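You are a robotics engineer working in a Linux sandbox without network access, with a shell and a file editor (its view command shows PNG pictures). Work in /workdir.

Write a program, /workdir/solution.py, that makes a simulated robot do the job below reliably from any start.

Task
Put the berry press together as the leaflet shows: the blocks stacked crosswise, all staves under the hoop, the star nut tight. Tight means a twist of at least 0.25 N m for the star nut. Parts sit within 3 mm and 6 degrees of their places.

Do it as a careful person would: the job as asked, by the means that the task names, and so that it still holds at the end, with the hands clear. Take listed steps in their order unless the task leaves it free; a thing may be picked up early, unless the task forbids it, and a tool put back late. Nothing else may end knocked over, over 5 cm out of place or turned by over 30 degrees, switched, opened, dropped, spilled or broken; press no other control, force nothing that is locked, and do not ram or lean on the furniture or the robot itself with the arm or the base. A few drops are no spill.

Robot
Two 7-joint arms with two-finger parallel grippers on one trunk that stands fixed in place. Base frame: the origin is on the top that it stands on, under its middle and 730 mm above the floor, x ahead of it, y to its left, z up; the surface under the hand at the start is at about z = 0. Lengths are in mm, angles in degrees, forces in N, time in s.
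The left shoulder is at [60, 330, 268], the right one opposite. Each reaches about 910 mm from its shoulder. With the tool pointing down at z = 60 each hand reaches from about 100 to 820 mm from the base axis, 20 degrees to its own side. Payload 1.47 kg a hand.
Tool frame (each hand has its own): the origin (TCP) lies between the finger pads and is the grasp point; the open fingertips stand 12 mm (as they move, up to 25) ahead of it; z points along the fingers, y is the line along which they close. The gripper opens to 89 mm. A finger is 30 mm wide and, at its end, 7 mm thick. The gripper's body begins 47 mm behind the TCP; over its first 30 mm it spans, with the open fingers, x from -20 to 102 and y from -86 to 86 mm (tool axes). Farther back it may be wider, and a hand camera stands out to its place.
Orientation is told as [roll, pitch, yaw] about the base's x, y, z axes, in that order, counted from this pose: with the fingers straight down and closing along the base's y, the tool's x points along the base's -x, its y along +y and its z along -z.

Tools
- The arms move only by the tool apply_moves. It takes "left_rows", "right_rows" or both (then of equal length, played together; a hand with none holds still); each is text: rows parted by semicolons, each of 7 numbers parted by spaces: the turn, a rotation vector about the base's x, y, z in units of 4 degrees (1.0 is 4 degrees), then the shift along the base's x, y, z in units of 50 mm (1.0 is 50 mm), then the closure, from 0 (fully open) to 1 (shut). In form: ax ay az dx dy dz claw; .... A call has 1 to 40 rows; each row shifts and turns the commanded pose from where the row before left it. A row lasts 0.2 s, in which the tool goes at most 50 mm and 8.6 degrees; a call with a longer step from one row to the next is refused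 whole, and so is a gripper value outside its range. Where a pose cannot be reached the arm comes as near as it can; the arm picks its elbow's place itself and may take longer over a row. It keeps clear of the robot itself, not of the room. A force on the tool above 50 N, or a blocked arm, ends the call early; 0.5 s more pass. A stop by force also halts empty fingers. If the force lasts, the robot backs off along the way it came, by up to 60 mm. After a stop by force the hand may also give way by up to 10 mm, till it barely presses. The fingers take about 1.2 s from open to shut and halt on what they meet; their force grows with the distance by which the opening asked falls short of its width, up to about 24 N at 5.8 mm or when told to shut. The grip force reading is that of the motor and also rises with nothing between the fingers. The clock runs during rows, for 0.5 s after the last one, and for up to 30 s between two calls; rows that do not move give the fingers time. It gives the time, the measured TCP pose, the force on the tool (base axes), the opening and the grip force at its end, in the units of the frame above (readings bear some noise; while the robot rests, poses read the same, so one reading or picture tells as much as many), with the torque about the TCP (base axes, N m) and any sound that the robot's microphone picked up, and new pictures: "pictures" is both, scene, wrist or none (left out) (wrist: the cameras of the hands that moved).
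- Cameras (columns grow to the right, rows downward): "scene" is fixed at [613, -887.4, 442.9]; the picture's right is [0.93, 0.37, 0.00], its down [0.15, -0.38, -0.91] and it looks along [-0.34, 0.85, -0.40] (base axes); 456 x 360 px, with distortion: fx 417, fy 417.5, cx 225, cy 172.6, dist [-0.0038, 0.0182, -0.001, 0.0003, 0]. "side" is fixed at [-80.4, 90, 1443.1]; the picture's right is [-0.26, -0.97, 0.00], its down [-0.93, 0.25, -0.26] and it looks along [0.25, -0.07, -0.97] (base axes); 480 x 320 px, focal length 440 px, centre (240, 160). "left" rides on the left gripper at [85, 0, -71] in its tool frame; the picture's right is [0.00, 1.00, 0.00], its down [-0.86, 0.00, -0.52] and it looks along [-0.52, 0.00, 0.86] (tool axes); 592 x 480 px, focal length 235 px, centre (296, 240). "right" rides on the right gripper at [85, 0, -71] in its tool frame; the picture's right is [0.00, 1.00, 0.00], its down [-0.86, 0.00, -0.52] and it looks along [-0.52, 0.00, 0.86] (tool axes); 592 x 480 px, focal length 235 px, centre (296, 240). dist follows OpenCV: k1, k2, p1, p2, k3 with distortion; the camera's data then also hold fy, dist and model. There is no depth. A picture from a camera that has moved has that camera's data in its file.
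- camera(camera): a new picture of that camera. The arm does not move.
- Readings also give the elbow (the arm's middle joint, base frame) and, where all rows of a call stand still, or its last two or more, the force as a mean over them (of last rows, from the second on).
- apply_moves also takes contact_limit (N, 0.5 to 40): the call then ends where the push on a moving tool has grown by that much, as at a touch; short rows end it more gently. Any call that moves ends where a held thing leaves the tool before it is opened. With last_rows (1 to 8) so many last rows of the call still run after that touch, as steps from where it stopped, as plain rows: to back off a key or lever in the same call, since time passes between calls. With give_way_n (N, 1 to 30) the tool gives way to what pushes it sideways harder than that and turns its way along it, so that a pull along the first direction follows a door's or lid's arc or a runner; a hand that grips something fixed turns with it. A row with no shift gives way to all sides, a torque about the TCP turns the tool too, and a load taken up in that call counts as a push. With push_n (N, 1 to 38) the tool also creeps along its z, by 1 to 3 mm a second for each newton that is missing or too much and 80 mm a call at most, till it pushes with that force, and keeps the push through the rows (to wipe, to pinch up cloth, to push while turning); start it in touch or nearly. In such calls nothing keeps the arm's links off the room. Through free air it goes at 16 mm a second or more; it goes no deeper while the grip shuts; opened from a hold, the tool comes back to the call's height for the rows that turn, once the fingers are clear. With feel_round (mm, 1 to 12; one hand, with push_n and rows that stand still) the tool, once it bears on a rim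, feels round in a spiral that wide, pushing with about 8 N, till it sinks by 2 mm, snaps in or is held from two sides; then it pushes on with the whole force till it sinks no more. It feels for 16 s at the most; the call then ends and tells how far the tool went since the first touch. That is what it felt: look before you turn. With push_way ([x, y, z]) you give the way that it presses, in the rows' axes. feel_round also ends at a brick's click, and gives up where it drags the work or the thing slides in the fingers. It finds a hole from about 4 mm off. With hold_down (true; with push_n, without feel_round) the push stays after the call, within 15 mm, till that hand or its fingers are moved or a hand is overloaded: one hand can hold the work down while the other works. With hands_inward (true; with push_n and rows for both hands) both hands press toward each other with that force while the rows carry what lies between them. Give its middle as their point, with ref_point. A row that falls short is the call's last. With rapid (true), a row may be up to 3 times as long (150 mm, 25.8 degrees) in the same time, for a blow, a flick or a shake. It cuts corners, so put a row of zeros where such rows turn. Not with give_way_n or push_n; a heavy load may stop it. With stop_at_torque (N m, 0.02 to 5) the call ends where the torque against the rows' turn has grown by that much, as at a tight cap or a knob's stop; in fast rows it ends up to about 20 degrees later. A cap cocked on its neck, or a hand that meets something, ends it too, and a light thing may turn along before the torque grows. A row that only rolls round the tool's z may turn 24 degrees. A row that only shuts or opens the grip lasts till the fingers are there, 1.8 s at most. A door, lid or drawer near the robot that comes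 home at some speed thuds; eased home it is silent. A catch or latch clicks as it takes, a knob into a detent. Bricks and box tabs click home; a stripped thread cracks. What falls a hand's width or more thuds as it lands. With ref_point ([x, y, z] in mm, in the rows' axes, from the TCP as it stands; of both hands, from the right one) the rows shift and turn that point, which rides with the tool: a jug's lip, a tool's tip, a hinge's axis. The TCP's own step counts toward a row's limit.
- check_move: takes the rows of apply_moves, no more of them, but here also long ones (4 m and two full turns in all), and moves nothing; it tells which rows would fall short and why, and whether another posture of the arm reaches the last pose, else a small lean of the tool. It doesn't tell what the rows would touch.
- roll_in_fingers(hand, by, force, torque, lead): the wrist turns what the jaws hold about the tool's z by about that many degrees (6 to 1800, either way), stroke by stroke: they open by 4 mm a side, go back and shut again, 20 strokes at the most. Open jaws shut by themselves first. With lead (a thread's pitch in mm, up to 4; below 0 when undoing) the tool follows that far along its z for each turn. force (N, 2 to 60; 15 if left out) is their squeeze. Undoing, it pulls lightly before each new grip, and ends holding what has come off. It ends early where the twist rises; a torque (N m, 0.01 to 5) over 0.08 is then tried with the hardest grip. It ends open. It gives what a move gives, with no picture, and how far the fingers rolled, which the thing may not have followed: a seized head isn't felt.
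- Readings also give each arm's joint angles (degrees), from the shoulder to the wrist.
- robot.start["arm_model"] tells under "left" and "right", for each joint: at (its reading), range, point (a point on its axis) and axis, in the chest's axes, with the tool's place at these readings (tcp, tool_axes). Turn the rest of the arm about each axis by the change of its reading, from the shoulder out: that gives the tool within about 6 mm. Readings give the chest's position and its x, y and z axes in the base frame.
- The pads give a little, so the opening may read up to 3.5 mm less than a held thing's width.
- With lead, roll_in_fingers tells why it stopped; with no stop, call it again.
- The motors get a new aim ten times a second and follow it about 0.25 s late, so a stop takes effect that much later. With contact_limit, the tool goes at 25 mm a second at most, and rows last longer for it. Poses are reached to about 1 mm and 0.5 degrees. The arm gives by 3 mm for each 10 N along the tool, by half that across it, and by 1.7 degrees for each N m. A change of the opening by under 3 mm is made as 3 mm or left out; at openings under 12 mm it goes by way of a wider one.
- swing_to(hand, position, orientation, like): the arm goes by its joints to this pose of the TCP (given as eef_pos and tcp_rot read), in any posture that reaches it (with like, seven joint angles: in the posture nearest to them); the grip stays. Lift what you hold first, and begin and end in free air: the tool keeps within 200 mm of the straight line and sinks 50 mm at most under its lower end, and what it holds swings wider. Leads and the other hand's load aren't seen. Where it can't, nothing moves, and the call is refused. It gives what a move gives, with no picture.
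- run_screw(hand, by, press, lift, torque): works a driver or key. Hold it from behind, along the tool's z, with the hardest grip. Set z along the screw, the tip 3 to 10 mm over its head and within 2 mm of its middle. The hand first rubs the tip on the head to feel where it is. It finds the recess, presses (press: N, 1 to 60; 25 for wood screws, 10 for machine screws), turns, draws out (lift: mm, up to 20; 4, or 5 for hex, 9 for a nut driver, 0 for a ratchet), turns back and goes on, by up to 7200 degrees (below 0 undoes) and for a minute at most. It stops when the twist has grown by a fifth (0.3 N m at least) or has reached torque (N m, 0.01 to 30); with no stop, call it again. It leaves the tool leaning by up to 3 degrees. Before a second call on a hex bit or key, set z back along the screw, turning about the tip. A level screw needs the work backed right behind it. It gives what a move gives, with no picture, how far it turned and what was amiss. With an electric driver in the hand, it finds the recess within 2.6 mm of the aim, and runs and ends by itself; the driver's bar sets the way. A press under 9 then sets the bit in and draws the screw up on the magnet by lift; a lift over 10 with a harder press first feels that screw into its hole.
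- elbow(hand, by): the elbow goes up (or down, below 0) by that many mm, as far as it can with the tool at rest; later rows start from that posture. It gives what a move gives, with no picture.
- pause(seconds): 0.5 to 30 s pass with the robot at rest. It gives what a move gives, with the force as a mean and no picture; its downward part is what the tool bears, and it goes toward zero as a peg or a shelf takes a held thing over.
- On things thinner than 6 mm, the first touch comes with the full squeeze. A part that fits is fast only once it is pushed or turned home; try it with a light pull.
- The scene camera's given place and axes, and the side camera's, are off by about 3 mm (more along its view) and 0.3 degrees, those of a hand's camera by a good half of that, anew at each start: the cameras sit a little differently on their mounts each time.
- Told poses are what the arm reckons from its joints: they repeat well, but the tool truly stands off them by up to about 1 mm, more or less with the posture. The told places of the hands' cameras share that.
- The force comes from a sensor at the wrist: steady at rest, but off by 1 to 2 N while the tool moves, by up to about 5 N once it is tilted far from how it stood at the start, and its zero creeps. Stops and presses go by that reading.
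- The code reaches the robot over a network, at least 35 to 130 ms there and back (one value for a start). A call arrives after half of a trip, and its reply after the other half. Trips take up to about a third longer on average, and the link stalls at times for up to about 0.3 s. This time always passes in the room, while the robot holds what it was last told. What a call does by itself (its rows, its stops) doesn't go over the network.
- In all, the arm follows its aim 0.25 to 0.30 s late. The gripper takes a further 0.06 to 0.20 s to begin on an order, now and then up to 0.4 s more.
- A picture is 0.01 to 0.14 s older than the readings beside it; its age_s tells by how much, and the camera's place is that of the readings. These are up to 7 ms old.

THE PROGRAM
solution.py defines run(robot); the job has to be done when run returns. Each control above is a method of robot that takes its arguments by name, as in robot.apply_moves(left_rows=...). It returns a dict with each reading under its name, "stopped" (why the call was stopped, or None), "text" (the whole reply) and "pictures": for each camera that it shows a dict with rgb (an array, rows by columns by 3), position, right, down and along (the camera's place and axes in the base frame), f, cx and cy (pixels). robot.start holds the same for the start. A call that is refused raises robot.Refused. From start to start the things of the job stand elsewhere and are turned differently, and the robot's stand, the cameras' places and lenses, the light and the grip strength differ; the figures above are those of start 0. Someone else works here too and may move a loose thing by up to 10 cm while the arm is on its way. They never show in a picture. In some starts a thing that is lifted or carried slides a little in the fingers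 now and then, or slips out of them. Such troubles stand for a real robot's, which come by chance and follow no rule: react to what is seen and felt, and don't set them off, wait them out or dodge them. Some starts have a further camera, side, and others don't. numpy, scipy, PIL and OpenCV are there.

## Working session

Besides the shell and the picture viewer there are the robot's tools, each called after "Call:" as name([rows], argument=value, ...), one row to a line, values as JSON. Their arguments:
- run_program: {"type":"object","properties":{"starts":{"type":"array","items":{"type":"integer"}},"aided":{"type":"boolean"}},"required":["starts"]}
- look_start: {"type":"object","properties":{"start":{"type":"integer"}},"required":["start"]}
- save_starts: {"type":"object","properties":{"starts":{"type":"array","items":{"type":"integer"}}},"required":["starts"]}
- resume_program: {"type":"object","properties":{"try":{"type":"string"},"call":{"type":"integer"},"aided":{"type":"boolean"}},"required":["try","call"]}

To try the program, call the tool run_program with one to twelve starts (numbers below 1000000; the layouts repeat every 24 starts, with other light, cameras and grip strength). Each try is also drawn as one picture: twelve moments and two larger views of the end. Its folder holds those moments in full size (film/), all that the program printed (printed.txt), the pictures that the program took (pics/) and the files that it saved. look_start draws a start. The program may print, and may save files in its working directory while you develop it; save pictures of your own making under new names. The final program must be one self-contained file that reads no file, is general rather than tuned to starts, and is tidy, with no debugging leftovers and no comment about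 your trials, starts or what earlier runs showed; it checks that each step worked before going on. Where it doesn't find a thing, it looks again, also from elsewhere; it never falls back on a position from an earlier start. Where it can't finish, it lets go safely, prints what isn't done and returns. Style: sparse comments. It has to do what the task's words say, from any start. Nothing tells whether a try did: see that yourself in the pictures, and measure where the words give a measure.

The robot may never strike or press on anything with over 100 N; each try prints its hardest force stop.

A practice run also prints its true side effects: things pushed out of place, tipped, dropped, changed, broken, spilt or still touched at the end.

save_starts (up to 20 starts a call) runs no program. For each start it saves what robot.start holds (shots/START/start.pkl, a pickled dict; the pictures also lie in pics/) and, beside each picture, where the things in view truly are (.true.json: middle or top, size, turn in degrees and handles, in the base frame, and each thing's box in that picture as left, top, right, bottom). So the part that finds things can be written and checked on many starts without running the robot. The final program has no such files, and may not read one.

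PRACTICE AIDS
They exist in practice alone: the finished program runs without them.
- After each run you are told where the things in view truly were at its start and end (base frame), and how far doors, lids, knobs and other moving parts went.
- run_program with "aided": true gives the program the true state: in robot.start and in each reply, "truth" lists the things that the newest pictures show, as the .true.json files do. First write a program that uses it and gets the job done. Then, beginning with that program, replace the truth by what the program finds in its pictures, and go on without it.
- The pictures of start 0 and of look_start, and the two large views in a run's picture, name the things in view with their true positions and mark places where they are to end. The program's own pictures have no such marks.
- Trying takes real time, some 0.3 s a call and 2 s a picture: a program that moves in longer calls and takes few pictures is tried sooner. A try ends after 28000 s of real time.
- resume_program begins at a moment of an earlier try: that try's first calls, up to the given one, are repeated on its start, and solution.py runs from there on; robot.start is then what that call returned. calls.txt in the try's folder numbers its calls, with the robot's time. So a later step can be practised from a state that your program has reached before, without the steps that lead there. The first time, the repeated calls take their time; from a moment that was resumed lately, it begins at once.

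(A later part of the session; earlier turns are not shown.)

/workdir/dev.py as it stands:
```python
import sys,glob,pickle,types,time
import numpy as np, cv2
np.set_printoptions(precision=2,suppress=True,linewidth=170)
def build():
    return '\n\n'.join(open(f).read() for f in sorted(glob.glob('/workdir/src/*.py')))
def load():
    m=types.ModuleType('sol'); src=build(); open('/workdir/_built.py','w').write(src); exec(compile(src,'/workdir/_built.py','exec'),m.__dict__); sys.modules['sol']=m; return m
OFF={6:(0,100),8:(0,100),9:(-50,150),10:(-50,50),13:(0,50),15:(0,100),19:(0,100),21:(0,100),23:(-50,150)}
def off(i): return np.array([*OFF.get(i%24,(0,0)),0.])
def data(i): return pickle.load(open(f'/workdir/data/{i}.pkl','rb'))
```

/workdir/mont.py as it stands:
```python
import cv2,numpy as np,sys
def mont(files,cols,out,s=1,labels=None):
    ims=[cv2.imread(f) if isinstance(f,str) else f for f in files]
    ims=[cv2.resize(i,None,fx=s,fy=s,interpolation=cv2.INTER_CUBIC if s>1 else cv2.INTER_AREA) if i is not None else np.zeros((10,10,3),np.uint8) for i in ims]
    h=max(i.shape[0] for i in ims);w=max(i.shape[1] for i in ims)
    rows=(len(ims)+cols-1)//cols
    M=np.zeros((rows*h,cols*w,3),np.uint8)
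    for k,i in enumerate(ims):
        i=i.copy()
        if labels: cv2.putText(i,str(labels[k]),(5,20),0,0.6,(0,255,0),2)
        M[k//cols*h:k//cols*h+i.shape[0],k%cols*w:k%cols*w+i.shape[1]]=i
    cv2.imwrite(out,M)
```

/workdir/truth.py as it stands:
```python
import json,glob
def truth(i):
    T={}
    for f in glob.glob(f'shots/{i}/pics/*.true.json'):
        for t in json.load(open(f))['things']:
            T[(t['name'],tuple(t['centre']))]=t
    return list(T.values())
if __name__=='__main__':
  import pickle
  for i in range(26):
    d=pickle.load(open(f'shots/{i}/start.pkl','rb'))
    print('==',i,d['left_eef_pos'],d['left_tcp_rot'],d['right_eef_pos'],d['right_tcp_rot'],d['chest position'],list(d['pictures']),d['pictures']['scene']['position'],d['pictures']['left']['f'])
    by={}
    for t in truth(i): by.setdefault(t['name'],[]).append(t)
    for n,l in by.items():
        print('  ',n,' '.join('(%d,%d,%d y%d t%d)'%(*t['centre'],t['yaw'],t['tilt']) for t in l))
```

View /workdir/runs/060_start311/film.png

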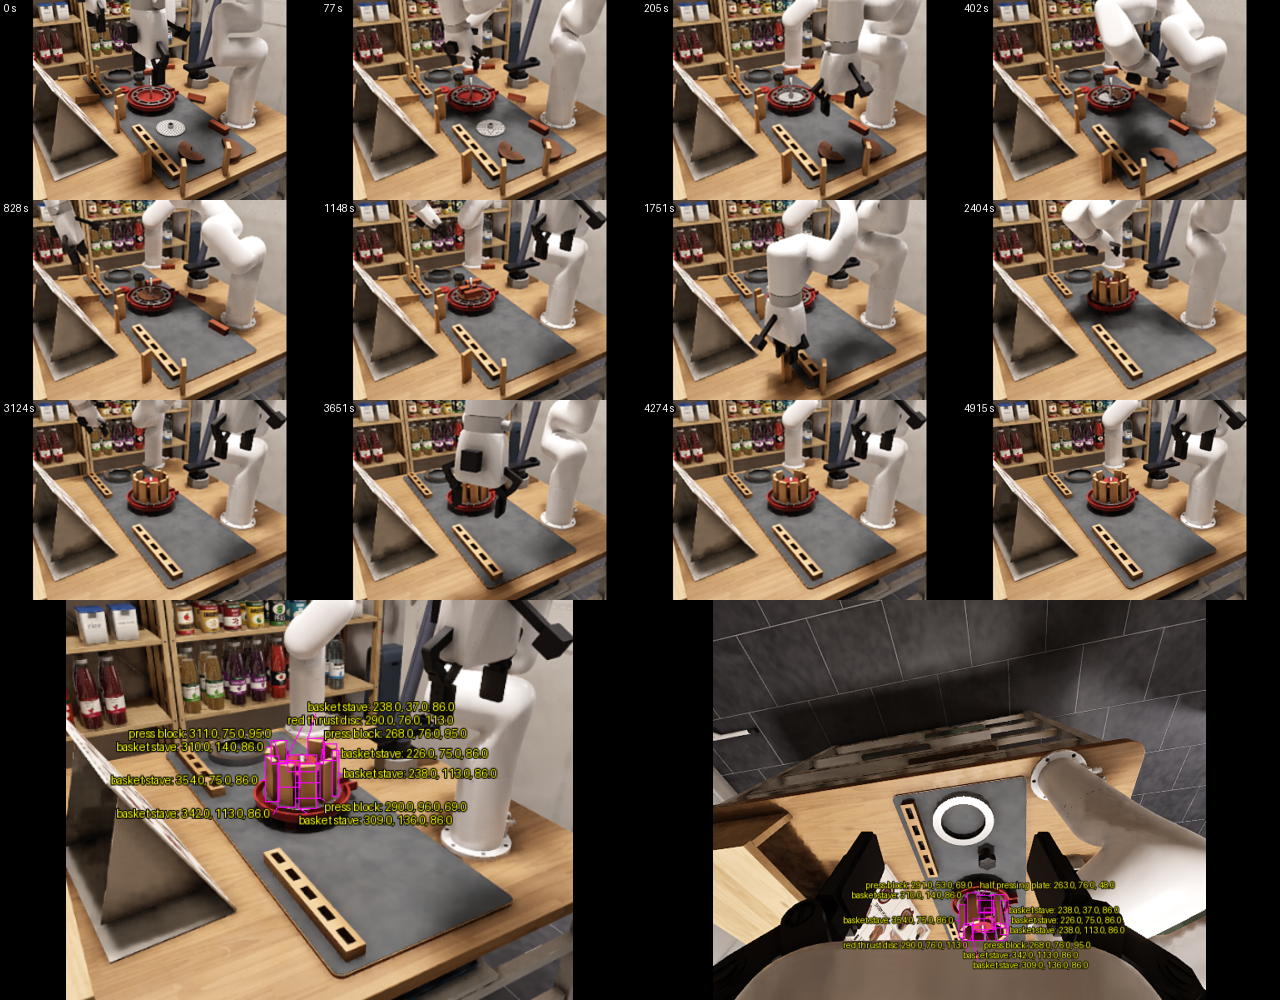

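```bash
cd /workdir && cat runs/060_start304/pics/325_left.json 2>/dev/null || ls runs/060_start304/pics | grep -E "^3[0-9][0-9]"; cat rl.py | head -40; cat vt.py | head -40; python - <<'EOF'
import json,glob,os
calls={int(l.split()[0]):l.split() for l in open('/workdir/runs/060_start311/calls.txt')}
for f in sorted(glob.glob('/workdir/runs/060_start311/pics/*.json'),key=lambda f:int(os.path.basename(f).split('_')[0])):
    n=int(os.path.basename(f).split('_')[0])
    if n in calls and 1700<float(calls[n][1])<2150:
        d=json.load(open(f)); p=d.get('position') or d.get('camera',{}).get('position')
        prev=[calls[k][3][:2] for k in range(n-6,n)]
        if prev[-2:]!=['ch','ap'] or prev[-3]!='ca': print(n,calls[n][1],os.path.basename(f),p,prev)
EOF
```

```text
302_left.json
302_left.png
308_right.json
308_right.png
311_right.json
311_right.png
314_right.json
314_right.png
317_right.json
317_right.png
320_right.json
320_right.png
323_right.json
323_right.png
326_right.json
326_right.png
329_right.json
329_right.png
333_right.json
333_right.png
338_left.json
338_left.png
340_left.json
340_left.png
347_left.json
347_left.png
349_left.json
349_left.png
355_left.json
355_left.png
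362_left.json
362_left.png
365_left.json
365_left.png
369_left.json
369_left.png
373_left.json
373_left.png
378_left.json
378_left.png
380_left.json
380_left.png
390_left.json
390_left.png
393_left.json
393_left.png
398_left.json
398_left.png
from vt import *
import glob,os
def f1(v): return '('+' '.join('%.1f'%x for x in np.ravel(v))+')'
class FR:
    def __init__(s,st): s.start=st
def state(run,n):
    f=[f for f in sorted(glob.glob(f'runs/{run}/ov/*.state')) if int(os.path.basename(f)[:4])<=n][-1]
    d=pickle.load(open(f,'rb')); J=Job(FR(d['start'])); J.scene.things[:]=[]
    for n,t,R,sc,lv,mv,seat in d['things']:
        k=Thing(SH[n],Pose(t,R),sc); k.level,k.moves=lv,mv; k.seat=STAGES[seat[0][0]].seats[seat[0][1]] if seat else None; J.scene.things.append(k)
    for a,e in zip(J.arms,d['arms']):
        a.mount.error,a.mount.white,a.claw,a.aim,a.width=e['error'],e['white'],e['claw'],Pose(*e['aim']),e['width']
    return J
def view(run,n,J=None):
    d=pickle.load(open(f'runs/{run}/ov/%04d.view'%n,'rb')); t,R=d['told']
    if J: m=J.arms[HANDS.index(d['hand'])].mount
    else: m=Mount(); m.error,m.white=d['error'],d['white']
    v=View(dict(position=t,right=R[:,0],down=R[:,1],along=R[:,2],f=d['f'],cx=d['centre'][0]+.5,cy=d['centre'][1]+.5,rgb=cv2.imdecode(d['jpg'],1)),m,Pose(*d['tool']),d['opening']); v.truth=d['truth']; v.hand=d['hand']; v.n=n
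    return v
def numbers(run): return [int(os.path.basename(f)[:4]) for f in sorted(glob.glob(f'runs/{run}/ov/*.view'))]
def near(J,p,shape=None): return min([t for t in J.scene.things if shape in (None,t.shape)],key=lambda t:norm(t.middle-p))
def scene_at(run,n):
    """job with the scene as it was at view n, and the view"""
    d=pickle.load(open(f'runs/{run}/ov/%04d.view'%n,'rb')); J=state(run,max(n,int(os.path.basename(sorted(glob.glob(f'runs/{run}/ov/*.state'))[0])[:4])))
    J.scene.things[:]=[]
    for nm,t,R,lv,seat in d['things']:
        k=Thing(SH[nm],Pose(t,R)); k.level=lv; k.seat=seat or None; J.scene.things.append(k)
    v=view(run,n,J); arm=J.arms[HANDS.index(d['hand'])]; arm.pose=arm.aim=v.tool; arm.opening=d['opening']; arm.load=None
    if d['hold']:
        nm,t,R,TR=d['hold']; arm.hold=Pose(t,R); arm.load=near(J,(v.tool@arm.hold)(SH[nm].middle),SH[nm]); arm.load.pose=v.tool@arm.hold
        arm.taken=Way(Pose(R=TR),Grasp(Pose(),0),0)
    return J,arm,v
NAME={'round strainer':STRAINER,'half pressing plate':PLATE,'press block':BLOCK,'red thrust disc':DISC,'basket stave':STAVE}
def err(t,truth):
    L=[k for k in truth if NAME.get(k['name']) is t.shape]
    if not L: return None
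    k=min(L,key=lambda k:norm(np.array(k['centre'])-t.middle)); e=t.middle-k['centre']
    return e if norm(e)<30 else None
import dev,pickle,time,cv2,numpy as np
from mont import mont
S=dev.load(); globals().update({k:v for k,v in S.__dict__.items() if not k.startswith('__')})
from truth import truth
def mkview(p,M):
    tool=Pose(p['pos'],Rotation.from_euler('xyz',p['rot'],degrees=True).as_matrix()@DOWN)
    v=View(p,M[p['hand']],tool,p['opening']); v.tag=p.get('tag'); return v
def views_of(i):
    M={h:Mount() for h in HANDS}
    return [mkview(p,M) for p in dev.data(i)],M
COL={'stave':(0,255,0),'block':(255,255,0),'base':(0,255,255)}
def draw(view,things,s=2,mask=True):
    im=view.rgb[...,::-1].copy()
    if mask: im[~view.free]=(im[~view.free]*.6+(60,0,0)).astype(np.uint8)
    im=cv2.resize(im,None,fx=s,fy=s,interpolation=cv2.INTER_CUBIC)
    for t in things:
        m=Match(t,[view],things)
        for u,v in view.project(t.pose(t.shape.points[m.index])):
            cv2.circle(im,(int(((u+.5)*s-.5)*16),int(((v+.5)*s-.5)*16)),14,COL.get(t.shape.name,(255,0,255)),-1,cv2.LINE_AA,4)
    return im
def desc(t):
    R=t.pose.R; return '%-11s %s yaw %6.1f tilt %5.1f sc %.2f'%(t.shape.name,t.pose.t.round(1),heading(R[:,0]),angle(R[:,2],EZ),t.score)
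SH={s.name:s for s in (STAND,PRESS,UNDERLAY,RACK,BOARD,HOOP,STRAINER,DISC,PLATE,NUT,BLOCK,STAVE)}
def found(i):
    V,M=views_of(i); L,E=pickle.load(open(f'/workdir/data/found{i}.pkl','rb'))
    for h in M: M[h].error=E[h]
    return V,[Thing(SH[n],Pose(t,R),s) for n,t,R,s in L]
1332 1707.4 1332_left.json [384.7, 75.7, 214.5] ['ap', 'ap', 'ca', 'ap', 'sw', 'ch']
1334 1712.5 1334_left.json [384.7, 76.7, 134.9] ['ca', 'ap', 'sw', 'ch', 'ca', 'ap']
1339 1722.9 1339_left.json [384.4, 77.2, 175.6] ['ap', 'ca', 'ap', 'ap', 'ap', 'sw']
1346 1736.2 1346_right.json [398.5, -35.6, 262.7] ['ca', 'ap', 'ca', 'ap', 'ap', 'ap']
1348 1738.8 1348_right.json [399.1, -35.8, 150.9] ['ca', 'ap', 'ap', 'ap', 'ap', 'ca']
1354 1747.3 1354_right.json [331.6, 149.7, 263.1] ['sw', 'ap', 'sw', 'ch', 'ca', 'ap']
1356 1752.2 1356_right.json [331.4, 147.5, 233.4] ['sw', 'ch', 'ca', 'ap', 'ca', 'ap']
1360 1757.5 1360_right.json [331.7, 147.5, 251.8] ['ca', 'ap', 'ap', 'ch', 'ap', 'ap']
1367 1769.9 1367_left.json [460.8, 92.7, 340.3] ['sw', 'ch', 'ca', 'ap', 'ca', 'ap']
1369 1773.0 1369_left.json [460.6, 93.1, 222.2] ['ca', 'ap', 'ca', 'ap', 'ap', 'ap']
1375 1783.3 1375_left.json [390.8, 43.9, 340.0] ['ap', 'ca', 'ap', 'sw', 'ch', 'ca']
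1378 1788.1 1378_left.json [391.0, 44.9, 229.0] ['sw', 'ch', 'ca', 'ap', 'ca', 'ap']
1382 1796.8 1382_left.json [391.0, 44.9, 260.5] ['ca', 'ap', 'ap', 'ch', 'ap', 'ap']
1387 1804.5 1387_right.json [447.3, -164.1, 340.6] ['ap', 'ap', 'sw', 'ch', 'ca', 'ap']
1389 1809.9 1389_right.json [447.0, -163.7, 230.6] ['sw', 'ch', 'ca', 'ap', 'ca', 'ap']
1395 1816.8 1395_right.json [391.1, 106.7, 340.9] ['ap', 'ap', 'ap', 'ca', 'ap', 'sw']
1397 1822.7 1397_right.json [389.7, 104.3, 245.6] ['ap', 'ca', 'ap', 'sw', 'ch', 'ca']
1402 1832.9 1402_right.json [389.3, 105.0, 276.6] ['ca', 'ap', 'ca', 'ap', 'ap', 'ap']
1406 1838.0 1406_right.json [417.7, -108.7, 340.7] ['ap', 'ap', 'sw', 'ch', 'ca', 'ap']
1408 1843.5 1408_right.json [417.8, -108.7, 230.9] ['sw', 'ch', 'ca', 'ap', 'ca', 'ap']
1414 1850.8 1414_right.json [389.2, 40.1, 341.4] ['ap', 'ap', 'ap', 'ca', 'ap', 'sw']
1416 1855.8 1416_right.json [389.2, 39.7, 229.9] ['ap', 'ca', 'ap', 'sw', 'ch', 'ca']
1421 1866.0 1421_right.json [389.0, 40.7, 258.8] ['ca', 'ap', 'ca', 'ap', 'ap', 'ap']
1426 1871.7 1426_left.json [570.6, 464.9, 339.9] ['ap', 'sw', 'ch', 'ca', 'ap', 'ca']
1428 1875.2 1428_left.json [570.4, 465.7, 222.4] ['ch', 'ca', 'ap', 'ca', 'ap', 'ap']
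1438 1891.9 1438_left.json [389.1, 108.8, 340.0] ['ap', 'ap', 'ap', 'ap', 'ap', 'ap']
1440 1894.9 1440_left.json [389.8, 110.7, 230.0] ['ap', 'ap', 'ap', 'ap', 'ap', 'ap']
1445 1900.2 1445_left.json [389.8, 110.5, 258.0] ['ap', 'ap', 'ca', 'ap', 'sw', 'ch']
1449 1910.3 1449_left.json [467.6, 588.3, 340.8] ['sw', 'ch', 'ca', 'ap', 'ca', 'ap']
1451 1915.7 1451_left.json [467.5, 588.8, 223.3] ['ca', 'ap', 'ca', 'ap', 'ap', 'ap']
1460 1931.3 1460_left.json [287.4, -30.5, 340.4] ['ca', 'ap', 'ca', 'ap', 'ap', 'ap']
1462 1932.9 1462_left.json [287.6, -30.9, 230.6] ['ca', 'ap', 'ap', 'ap', 'ca', 'ch']
1467 1940.4 1467_left.json [287.2, -31.6, 258.9] ['ch', 'ap', 'sw', 'ap', 'sw', 'sw']
1471 1949.6 1471_left.json [517.1, 135.2, 340.0] ['sw', 'sw', 'ch', 'ca', 'ap', 'ca']
1473 1954.0 1473_left.json [517.6, 136.6, 231.0] ['ch', 'ca', 'ap', 'ca', 'ap', 'ap']
1479 1961.9 1479_left.json [353.7, -9.4, 340.4] ['ap', 'sw', 'ch', 'ca', 'ap', 'ca']
1481 1967.6 1481_left.json [353.2, -9.4, 229.7] ['ch', 'ca', 'ap', 'ca', 'ap', 'ap']
1487 1973.6 1487_left.json [353.3, -9.4, 258.1] ['ap', 'ap', 'ca', 'ap', 'sw', 'ch']
1491 1983.9 1491_left.json [504.3, 100.2, 340.3] ['sw', 'ch', 'ca', 'ap', 'ca', 'ap']
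1493 1985.6 1493_left.json [504.1, 100.2, 230.3] ['ca', 'ap', 'ca', 'ap', 'ap', 'ch']
1499 1996.9 1499_left.json [226.2, -9.2, 340.6] ['ap', 'ap', 'ap', 'sw', 'sw', 'ch']
1501 2005.2 1501_left.json [224.8, -18.0, 237.7] ['ap', 'sw', 'sw', 'ch', 'ca', 'ap']
1517 2026.0 1517_left.json [224.8, -20.9, 267.0] ['ap', 'ap', 'ca', 'ch', 'ap', 'ca']
1521 2029.3 1521_left.json [503.8, -71.0, 313.3] ['ap', 'ca', 'ch', 'ap', 'ca', 'ch']
1523 2029.4 1523_left.json [503.0, -70.5, 194.6] ['ch', 'ap', 'ca', 'ch', 'ap', 'ca']
1530 2034.0 1530_left.json [314.1, 377.5, 201.1] ['ap', 'ca', 'ch', 'ap', 'ca', 'ch']
1532 2034.1 1532_left.json [315.2, 376.7, 55.1] ['ch', 'ap', 'ca', 'ch', 'ap', 'ca']
1536 2037.1 1536_left.json [314.6, 377.1, 92.8] ['ap', 'ca', 'ch', 'ap', 'ca', 'ch']
1544 2046.3 1544_right.json [315.2, 341.4, 341.2] ['sw', 'ch', 'ap', 'ap', 'ca', 'ch']
1547 2047.9 1547_right.json [313.0, 342.2, 231.3] ['ap', 'ca', 'ch', 'ap', 'ca', 'ch']
1553 2051.7 1553_right.json [287.7, 181.0, 339.9] ['ap', 'ca', 'ch', 'ap', 'ca', 'ch']
1555 2051.8 1555_right.json [287.0, 180.6, 230.6] ['ch', 'ap', 'ca', 'ch', 'ap', 'ca']
1564 2056.3 1564_right.json [664.5, -403.8, 216.2] ['ch', 'ap', 'ca', 'ch', 'ap', 'ca']
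1578 2080.0 1578_right.json [351.3, 232.8, 218.0] ['ap', 'ca', 'ch', 'ap', 'ca', 'ch']
1583 2084.2 1583_right.json [350.6, 233.0, 256.0] ['ch', 'ap', 'ca', 'ch', 'ap', 'ca']
1590 2090.6 1590_left.json [239.4, 410.6, 329.1] ['ap', 'ca', 'ch', 'ap', 'ca', 'ch']
1593 2092.1 1593_left.json [239.1, 269.6, 328.9] ['ap', 'ca', 'ch', 'ap', 'ca', 'ch']
1596 2093.6 1596_left.json [238.9, 130.4, 329.1] ['ap', 'ca', 'ch', 'ap', 'ca', 'ch']
1599 2095.2 1599_left.json [399.5, 130.8, 329.0] ['ap', 'ca', 'ch', 'ap', 'ca', 'ch']
1602 2096.7 1602_left.json [399.0, 271.4, 329.1] ['ap', 'ca', 'ch', 'ap', 'ca', 'ch']
1605 2098.2 1605_left.json [398.8, 411.3, 329.1] ['ap', 'ca', 'ch', 'ap', 'ca', 'ch']
1608 2099.9 1608_left.json [519.5, 410.0, 328.6] ['ap', 'ca', 'ch', 'ap', 'ca', 'ch']
1611 2101.5 1611_left.json [518.8, 269.4, 328.9] ['ap', 'ca', 'ch', 'ap', 'ca', 'ch']
1614 2103.0 1614_left.json [519.2, 129.9, 329.1] ['ap', 'ca', 'ch', 'ap', 'ca', 'ch']
1619 2107.7 1619_right.json [239.3, -409.2, 329.3] ['ch', 'ap', 'ca', 'ch', 'ap', 'ca']
1622 2110.0 1622_right.json [238.6, -269.4, 330.0] ['ch', 'ap', 'ca', 'sw', 'ch', 'ap']
1629 2113.2 1629_right.json [399.0, -130.3, 328.8] ['ch', 'ap', 'ca', 'ch', 'ap', 'ca']
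1632 2114.7 1632_right.json [398.0, -270.2, 328.9] ['ch', 'ap', 'ca', 'ch', 'ap', 'ca']
1635 2116.3 1635_right.json [398.1, -410.4, 329.0] ['ch', 'ap', 'ca', 'ch', 'ap', 'ca']
1638 2117.8 1638_right.json [519.3, -409.1, 328.7] ['ch', 'ap', 'ca', 'ch', 'ap', 'ca']
1641 2119.3 1641_right.json [518.5, -269.4, 329.3] ['ch', 'ap', 'ca', 'ch', 'ap', 'ca']
1644 2120.8 1644_right.json [518.3, -128.8, 329.6] ['ch', 'ap', 'ca', 'ch', 'ap', 'ca']
1648 2124.0 1648_left.json [191.0, 92.1, 304.3] ['ap', 'ca', 'ch', 'ap', 'ca', 'ch']
1651 2125.5 1651_left.json [289.8, 174.1, 304.8] ['ap', 'ca', 'ch', 'ap', 'ca', 'ch']
1654 2127.1 1654_left.json [387.7, 91.4, 303.7] ['ap', 'ca', 'ch', 'ap', 'ca', 'ch']
1657 2147.9 1657_left.json [289.2, -25.0, 305.1] ['ap', 'ca', 'ch', 'ap', 'ca', 'sw']
```

```bash
cd /workdir && cat > pl.py <<'EOF'
import json,glob,os,sys
run,a,b=sys.argv[1],int(sys.argv[2]),int(sys.argv[3])
fs=sorted(glob.glob(f'/workdir/runs/{run}/pics/*.json'),key=lambda f:int(os.path.basename(f).split('_')[0]))
fs=[f for f in fs if not os.path.basename(f).startswith('000')]
cams=[l.split() for l in open(f'/workdir/runs/{run}/calls.txt') if 'camera' in l]
print(len(fs),len(cams))
for f,c in zip(fs,cams):
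    n=int(os.path.basename(f).split('_')[0])
    if a<=n<=b:
        d=json.load(open(f)); print(os.path.basename(f)[:-5],'call',c[0],c[1],[round(x) for x in d['position']],[round(x,2) for x in d['along']])
EOF
python pl.py 060_start311 1490 1600; cat runs/060_start304/pics/362_left.json; python pl.py 060_start304 100 440 | awk '$7!~/^3(28|29|30)/'; cat mont.py
```

```text
1313 1313
1491_left call 1415 1850.8 [504, 100, 340] [-0.48, -0.19, -0.86]
1493_left call 1417 1855.9 [504, 100, 230] [-0.48, -0.19, -0.86]
1499_left call 1423 1866.1 [226, -9, 341] [-0.01, 0.52, -0.86]
1501_left call 1425 1870.8 [225, -18, 238] [0.0, 0.58, -0.81]
1517_left call 1441 1895.0 [225, -21, 267] [0.0, 0.58, -0.81]
1521_left call 1445 1900.2 [504, -71, 313] [0.15, 0.01, -0.99]
1523_left call 1447 1905.7 [503, -70, 195] [0.15, 0.01, -0.99]
1530_left call 1454 1917.1 [314, 378, 201] [0.0, -1.0, 0.02]
1532_left call 1456 1925.3 [315, 377, 55] [-0.01, -1.0, 0.02]
1536_left call 1460 1931.3 [315, 377, 93] [-0.01, -1.0, 0.02]
1544_right call 1468 1940.4 [315, 341, 341] [-0.0, -0.52, -0.85]
1547_right call 1470 1946.3 [313, 342, 231] [-0.0, -0.52, -0.86]
1553_right call 1476 1955.9 [288, 181, 340] [-0.3, -0.42, -0.85]
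1555_right call 1478 1961.0 [287, 181, 231] [-0.3, -0.42, -0.85]
1560_right call 1483 1969.5 [287, 182, 259] [-0.3, -0.42, -0.85]
1564_right call 1487 1973.6 [664, -404, 216] [-0.84, 0.24, -0.48]
1566_right call 1489 1979.0 [664, -403, 98] [-0.84, 0.23, -0.48]
1576_right call 1499 1996.9 [351, 233, 367] [-0.42, 0.24, -0.88]
1578_right call 1501 2005.2 [351, 233, 218] [-0.42, 0.24, -0.88]
1583_right call 1506 2014.1 [351, 233, 256] [-0.42, 0.24, -0.88]
1590_left call 1513 2024.3 [239, 411, 329] [-0.07, -0.0, -1.0]
1593_left call 1516 2025.9 [239, 270, 329] [-0.07, -0.0, -1.0]
1596_left call 1519 2027.4 [239, 130, 329] [-0.07, 0.0, -1.0]
1599_left call 1522 2029.4 [400, 131, 329] [0.33, -0.0, -0.94]
{"position": [242.4, -59.3, 304.8], "right": [0.1722, 0.985, 0.0007], "down": [0.8251, -0.1447, 0.5462], "along": [0.5381, -0.0935, -0.8377], "f": 235.3, "cx": 296.0, "cy": 240.0, "age_s": 0.021}244 244
105_left call 89 108.0 [286, 21, 348] [0.23, -0.41, -0.88]
133_left call 113 169.2 [388, 118, 304] [-0.02, -0.01, -1.0]
136_left call 115 174.3 [387, 118, 195] [-0.02, -0.01, -1.0]
144_left call 122 187.8 [326, -100, 304] [0.01, 0.02, -1.0]
146_left call 124 189.6 [326, -100, 276] [0.01, 0.02, -1.0]
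155_left call 131 212.0 [327, -99, 224] [0.01, 0.01, -1.0]
164_right call 139 224.3 [307, 373, 271] [-0.0, -0.52, -0.86]
166_right call 141 230.2 [306, 373, 160] [-0.0, -0.52, -0.86]
240_right call 210 294.9 [248, 101, 270] [0.02, 0.52, -0.86]
242_right call 212 299.9 [248, 101, 161] [0.02, 0.52, -0.86]
249_right call 218 312.8 [315, 38, 271] [-0.0, -0.51, -0.86]
251_right call 220 317.7 [315, 39, 167] [0.0, -0.51, -0.86]
256_right call 225 325.8 [316, 40, 196] [-0.0, -0.52, -0.85]
263_right call 231 331.4 [429, 346, 271] [-0.27, -0.44, -0.86]
265_right call 233 336.5 [429, 346, 161] [-0.27, -0.44, -0.86]
287_left call 254 358.8 [400, 129, 331] [0.32, -0.0, -0.95]
338_left call 303 400.3 [423, 391, 270] [-0.2, -0.48, -0.85]
340_left call 305 405.5 [423, 391, 161] [-0.2, -0.48, -0.85]
347_left call 311 416.1 [366, 38, 271] [-0.0, -0.52, -0.86]
349_left call 313 420.9 [366, 37, 166] [-0.0, -0.52, -0.86]
355_left call 319 430.6 [366, 37, 201] [0.0, -0.52, -0.85]
362_left call 325 439.4 [242, -59, 305] [0.54, -0.09, -0.84]
365_left call 328 444.1 [341, 24, 305] [-0.0, -0.55, -0.84]
369_left call 332 450.8 [439, -58, 306] [-0.54, -0.1, -0.84]
373_left call 336 453.8 [340, -76, 317] [0.0, -0.14, -0.99]
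378_left call 340 464.2 [223, -84, 282] [0.51, 0.03, -0.86]
380_left call 342 468.0 [224, -84, 203] [0.51, 0.03, -0.86]
390_left call 352 482.4 [243, -58, 305] [0.53, -0.09, -0.84]
393_left call 355 486.9 [341, 23, 305] [-0.0, -0.54, -0.84]
398_left call 359 493.8 [439, -58, 305] [-0.54, -0.1, -0.84]
402_left call 363 496.8 [339, -76, 317] [0.0, -0.14, -0.99]
406_left call 367 507.1 [222, -71, 282] [0.52, -0.01, -0.86]
408_left call 369 510.9 [223, -71, 203] [0.52, -0.01, -0.86]
419_left call 379 525.6 [242, -58, 305] [0.54, -0.09, -0.84]
422_left call 382 530.2 [341, 24, 305] [0.0, -0.55, -0.83]
426_left call 386 537.0 [438, -58, 305] [-0.54, -0.1, -0.84]
430_left call 390 540.0 [340, -75, 317] [0.0, -0.14, -0.99]
436_right call 395 547.4 [459, -78, 281] [-0.52, 0.0, -0.86]
438_right call 397 551.2 [460, -78, 203] [-0.52, 0.01, -0.86]
import cv2,numpy as np,sys
def mont(files,cols,out,s=1,labels=None):
    ims=[cv2.imread(f) if isinstance(f,str) else f for f in files]
    ims=[cv2.resize(i,None,fx=s,fy=s,interpolation=cv2.INTER_CUBIC if s>1 else cv2.INTER_AREA) if i is not None else np.zeros((10,10,3),np.uint8) for i in ims]
    h=max(i.shape[0] for i in ims);w=max(i.shape[1] for i in ims)
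    rows=(len(ims)+cols-1)//cols
    M=np.zeros((rows*h,cols*w,3),np.uint8)
    for k,i in enumerate(ims):
        i=i.copy()
        if labels: cv2.putText(i,str(labels[k]),(5,20),0,0.6,(0,255,0),2)
        M[k//cols*h:k//cols*h+i.shape[0],k%cols*w:k%cols*w+i.shape[1]]=i
    cv2.imwrite(out,M)
```

```bash
cd /workdir && python - <<'EOF'
from mont import *
P='/workdir/runs/060_start311/pics/'
n=['1449_left','1451_left','1523_left','1530_left','1532_left','1536_left','1544_right','1547_right','1590_left']
mont([P+k+'.png' for k in n],3,'/tmp/m311.png',0.8,n)
P='/workdir/runs/060_start304/pics/'
n=['256_right','373_left','402_left','430_left','438_right']
import glob,os
L=sorted(glob.glob(P+'4[3-9]*_*.png'))
print([os.path.basename(f) for f in L])
EOF
python pl.py 060_start311 1330 1492 | head -60; python pl.py 060_start304 436 520
```

```text
['430_left.png', '436_right.png', '438_right.png', '448_right.png', '451_right.png', '454_right.png', '458_right.png', '461_right.png', '466_left.png', '468_left.png', '474_left.png', '477_left.png', '486_left.png', '493_right.png', '495_right.png']
1313 1313
1332_left call 1259 1587.4 [385, 76, 214] [-0.88, 0.0, -0.48]
1334_left call 1261 1591.2 [385, 77, 135] [-0.88, 0.0, -0.48]
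1339_left call 1266 1597.7 [384, 77, 176] [-0.88, 0.0, -0.48]
1346_right call 1273 1605.9 [398, -36, 263] [-0.37, -0.37, -0.85]
1348_right call 1275 1611.1 [399, -36, 151] [-0.37, -0.37, -0.85]
1354_right call 1281 1620.4 [332, 150, 263] [-0.26, -0.45, -0.86]
1356_right call 1283 1622.3 [331, 148, 233] [-0.26, -0.45, -0.86]
1360_right call 1287 1631.1 [332, 148, 252] [-0.26, -0.45, -0.86]
1367_left call 1294 1640.2 [461, 93, 340] [0.09, 0.51, -0.85]
1369_left call 1296 1645.6 [461, 93, 222] [0.09, 0.51, -0.86]
1375_left call 1302 1655.3 [391, 44, 340] [-0.31, 0.41, -0.86]
1378_left call 1304 1660.6 [391, 45, 229] [-0.3, 0.42, -0.86]
1382_left call 1308 1667.8 [391, 45, 260] [-0.3, 0.42, -0.86]
1387_right call 1313 1675.8 [447, -164, 341] [0.01, -0.52, -0.86]
1389_right call 1315 1680.8 [447, -164, 231] [0.01, -0.52, -0.86]
1395_right call 1321 1690.9 [391, 107, 341] [-0.31, -0.42, -0.85]
1397_right call 1323 1695.6 [390, 104, 246] [-0.31, -0.42, -0.85]
1402_right call 1328 1703.7 [389, 105, 277] [-0.3, -0.42, -0.86]
1406_right call 1332 1707.4 [418, -109, 341] [0.01, -0.52, -0.86]
1408_right call 1334 1712.5 [418, -109, 231] [0.01, -0.52, -0.85]
1414_right call 1340 1722.9 [389, 40, 341] [-0.49, -0.16, -0.86]
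1416_right call 1342 1728.1 [389, 40, 230] [-0.49, -0.16, -0.86]
1421_right call 1347 1736.2 [389, 41, 259] [-0.49, -0.17, -0.86]
1426_left call 1352 1741.9 [571, 465, 340] [-0.48, -0.19, -0.86]
1428_left call 1354 1747.3 [570, 466, 222] [-0.48, -0.19, -0.85]
1438_left call 1363 1759.5 [389, 109, 340] [-0.49, 0.16, -0.86]
1440_left call 1365 1764.7 [390, 111, 230] [-0.49, 0.16, -0.86]
1445_left call 1370 1773.1 [390, 110, 258] [-0.49, 0.16, -0.85]
1449_left call 1374 1777.2 [468, 588, 341] [-0.23, -0.46, -0.85]
1451_left call 1376 1783.4 [468, 589, 223] [-0.23, -0.46, -0.86]
1460_left call 1385 1799.2 [287, -30, 340] [-0.3, 0.42, -0.86]
1462_left call 1387 1804.5 [288, -31, 231] [-0.3, 0.42, -0.86]
1467_left call 1392 1813.0 [287, -32, 259] [-0.3, 0.42, -0.86]
1471_left call 1396 1816.8 [517, 135, 340] [-0.51, -0.1, -0.86]
1473_left call 1398 1822.7 [518, 137, 231] [-0.51, -0.1, -0.86]
1479_left call 1404 1833.0 [354, -9, 340] [-0.0, 0.52, -0.86]
1481_left call 1406 1838.0 [353, -9, 230] [0.0, 0.52, -0.86]
1487_left call 1411 1846.6 [353, -9, 258] [0.0, 0.52, -0.86]
1491_left call 1415 1850.8 [504, 100, 340] [-0.48, -0.19, -0.86]
244 244
436_right call 395 547.4 [459, -78, 281] [-0.52, 0.0, -0.86]
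438_right call 397 551.2 [460, -78, 203] [-0.52, 0.01, -0.86]
448_right call 407 569.4 [243, -92, 304] [0.54, 0.09, -0.84]
451_right call 410 572.1 [341, -174, 304] [-0.0, 0.55, -0.84]
454_right call 413 574.9 [440, -91, 304] [-0.54, 0.09, -0.84]
458_right call 416 578.1 [341, 25, 304] [-0.0, -0.29, -0.96]
461_right call 419 579.7 [341, -75, 316] [-0.0, 0.14, -0.99]
466_left call 424 588.6 [77, -111, 300] [0.02, 0.01, -1.0]
468_left call 426 594.2 [78, -111, 178] [0.02, 0.01, -1.0]
474_left call 432 603.8 [341, -84, 300] [-0.0, 0.02, -1.0]
477_left call 434 608.7 [340, -85, 195] [-0.0, 0.02, -1.0]
486_left call 443 620.5 [339, -85, 235] [0.0, 0.02, -1.0]
493_right call 450 628.5 [243, -493, 215] [-0.33, 0.81, -0.48]
495_right call 452 633.7 [243, -493, 102] [-0.33, 0.81, -0.48]
502_right call 458 644.1 [340, -211, 216] [0.0, 0.88, -0.48]
504_right call 460 649.0 [342, -212, 112] [0.0, 0.88, -0.48]
509_right call 465 655.6 [341, -211, 152] [0.0, 0.88, -0.48]
515_right call 471 664.7 [243, -40, 269] [-0.51, 0.04, -0.86]
517_right call 473 670.0 [243, -41, 150] [-0.52, 0.04, -0.86]
```

View /tmp/m311.png

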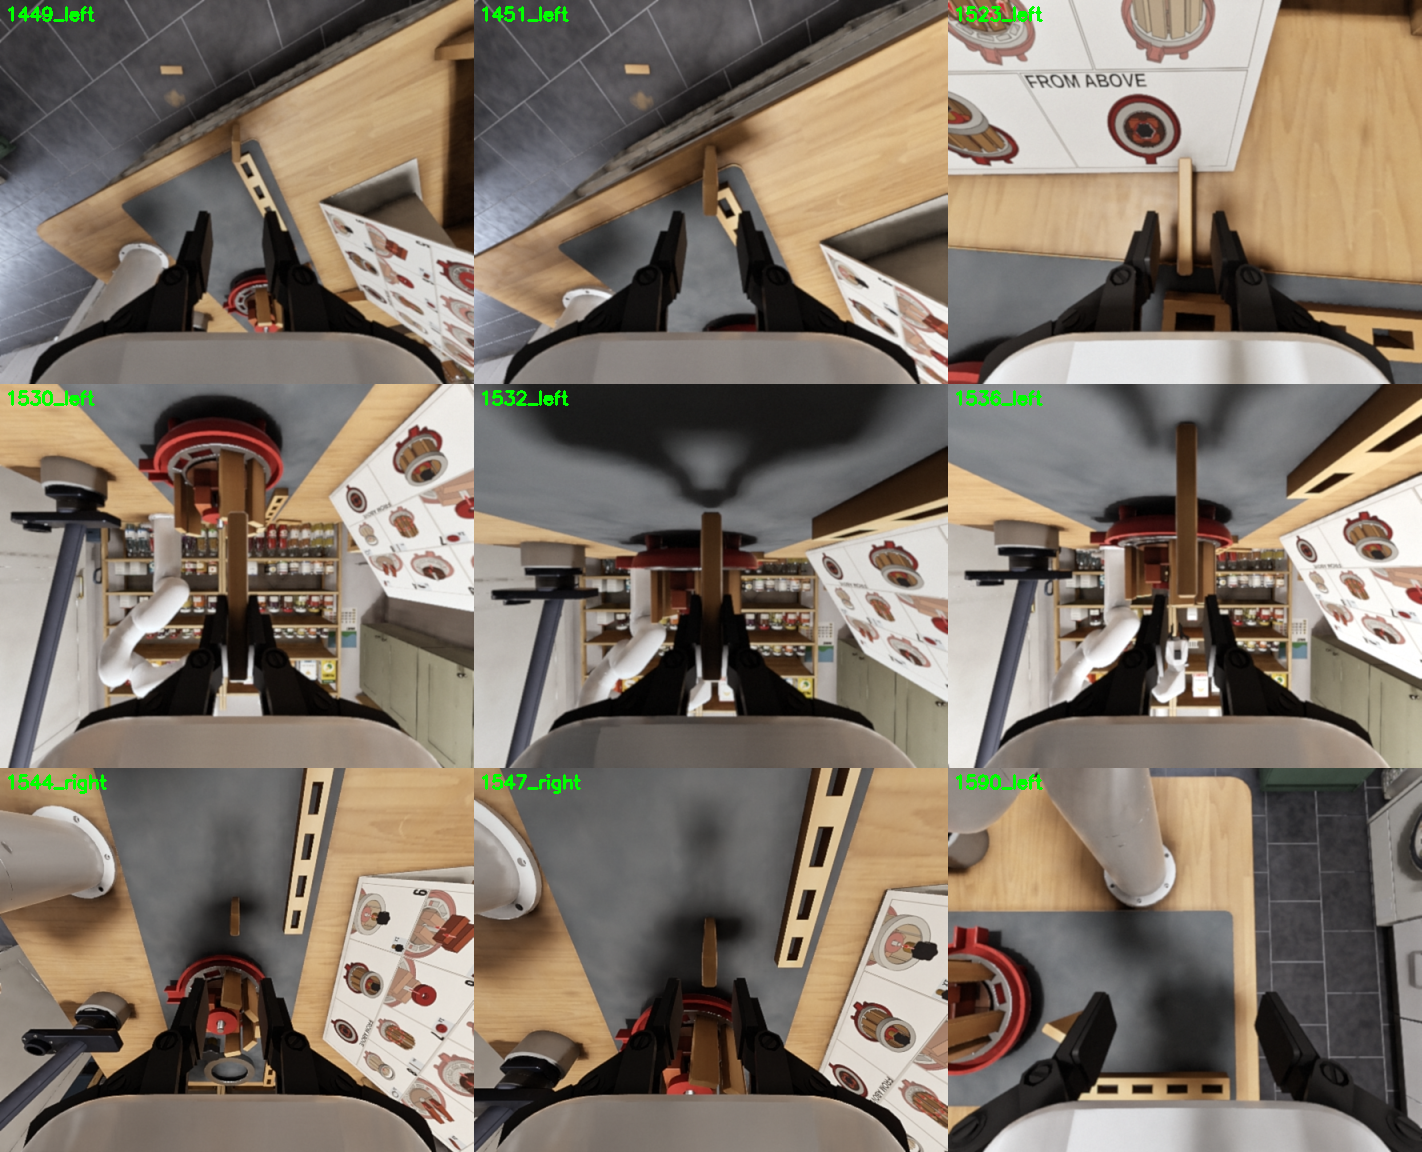

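```bash
cd /workdir && ls runs/060_start311/film; sed -n 1345,1376p runs/060_start311/calls.txt | tr '\n' ';'; python - <<'EOF'
from mont import *
import glob
P='/workdir/runs/060_start311/pics/'
n=['1426_left','1428_left','1438_left','1440_left','1445_left']
F=sorted(glob.glob('/workdir/runs/060_start311/film/*'))
mont([P+k+'.png' for k in n]+[F[6]],3,'/tmp/m311.png',0.9,n+['film'])
EOF
```

```text
00_0s.png
01_77s.png
02_205s.png
03_402s.png
04_828s.png
05_1148s.png
06_1751s.png
07_2404s.png
08_3124s.png
09_3651s.png
10_4274s.png
11_4915s.png
1345 1734.4 s apply_moves;1346 1736.2 s apply_moves;1347 1736.2 s camera;1348 1738.8 s swing_to;1349 1739.8 s apply_moves;1350 1741.8 s swing_to;1351 1741.9 s check_move;1352 1741.9 s camera;1353 1747.3 s apply_moves;1354 1747.3 s camera;1355 1750.6 s apply_moves;1356 1752.2 s apply_moves;1357 1752.2 s check_move;1358 1753.8 s apply_moves;1359 1755.7 s apply_moves;1360 1757.5 s apply_moves;1361 1759.4 s swing_to;1362 1759.5 s check_move;1363 1759.5 s camera;1364 1764.6 s apply_moves;1365 1764.7 s camera;1366 1765.5 s apply_moves;1367 1769.9 s apply_moves;1368 1771.2 s apply_moves;1369 1773.0 s apply_moves;1370 1773.1 s camera;1371 1774.2 s apply_moves;1372 1777.1 s swing_to;1373 1777.1 s check_move;1374 1777.2 s camera;1375 1783.3 s apply_moves;1376 1783.4 s camera;
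```

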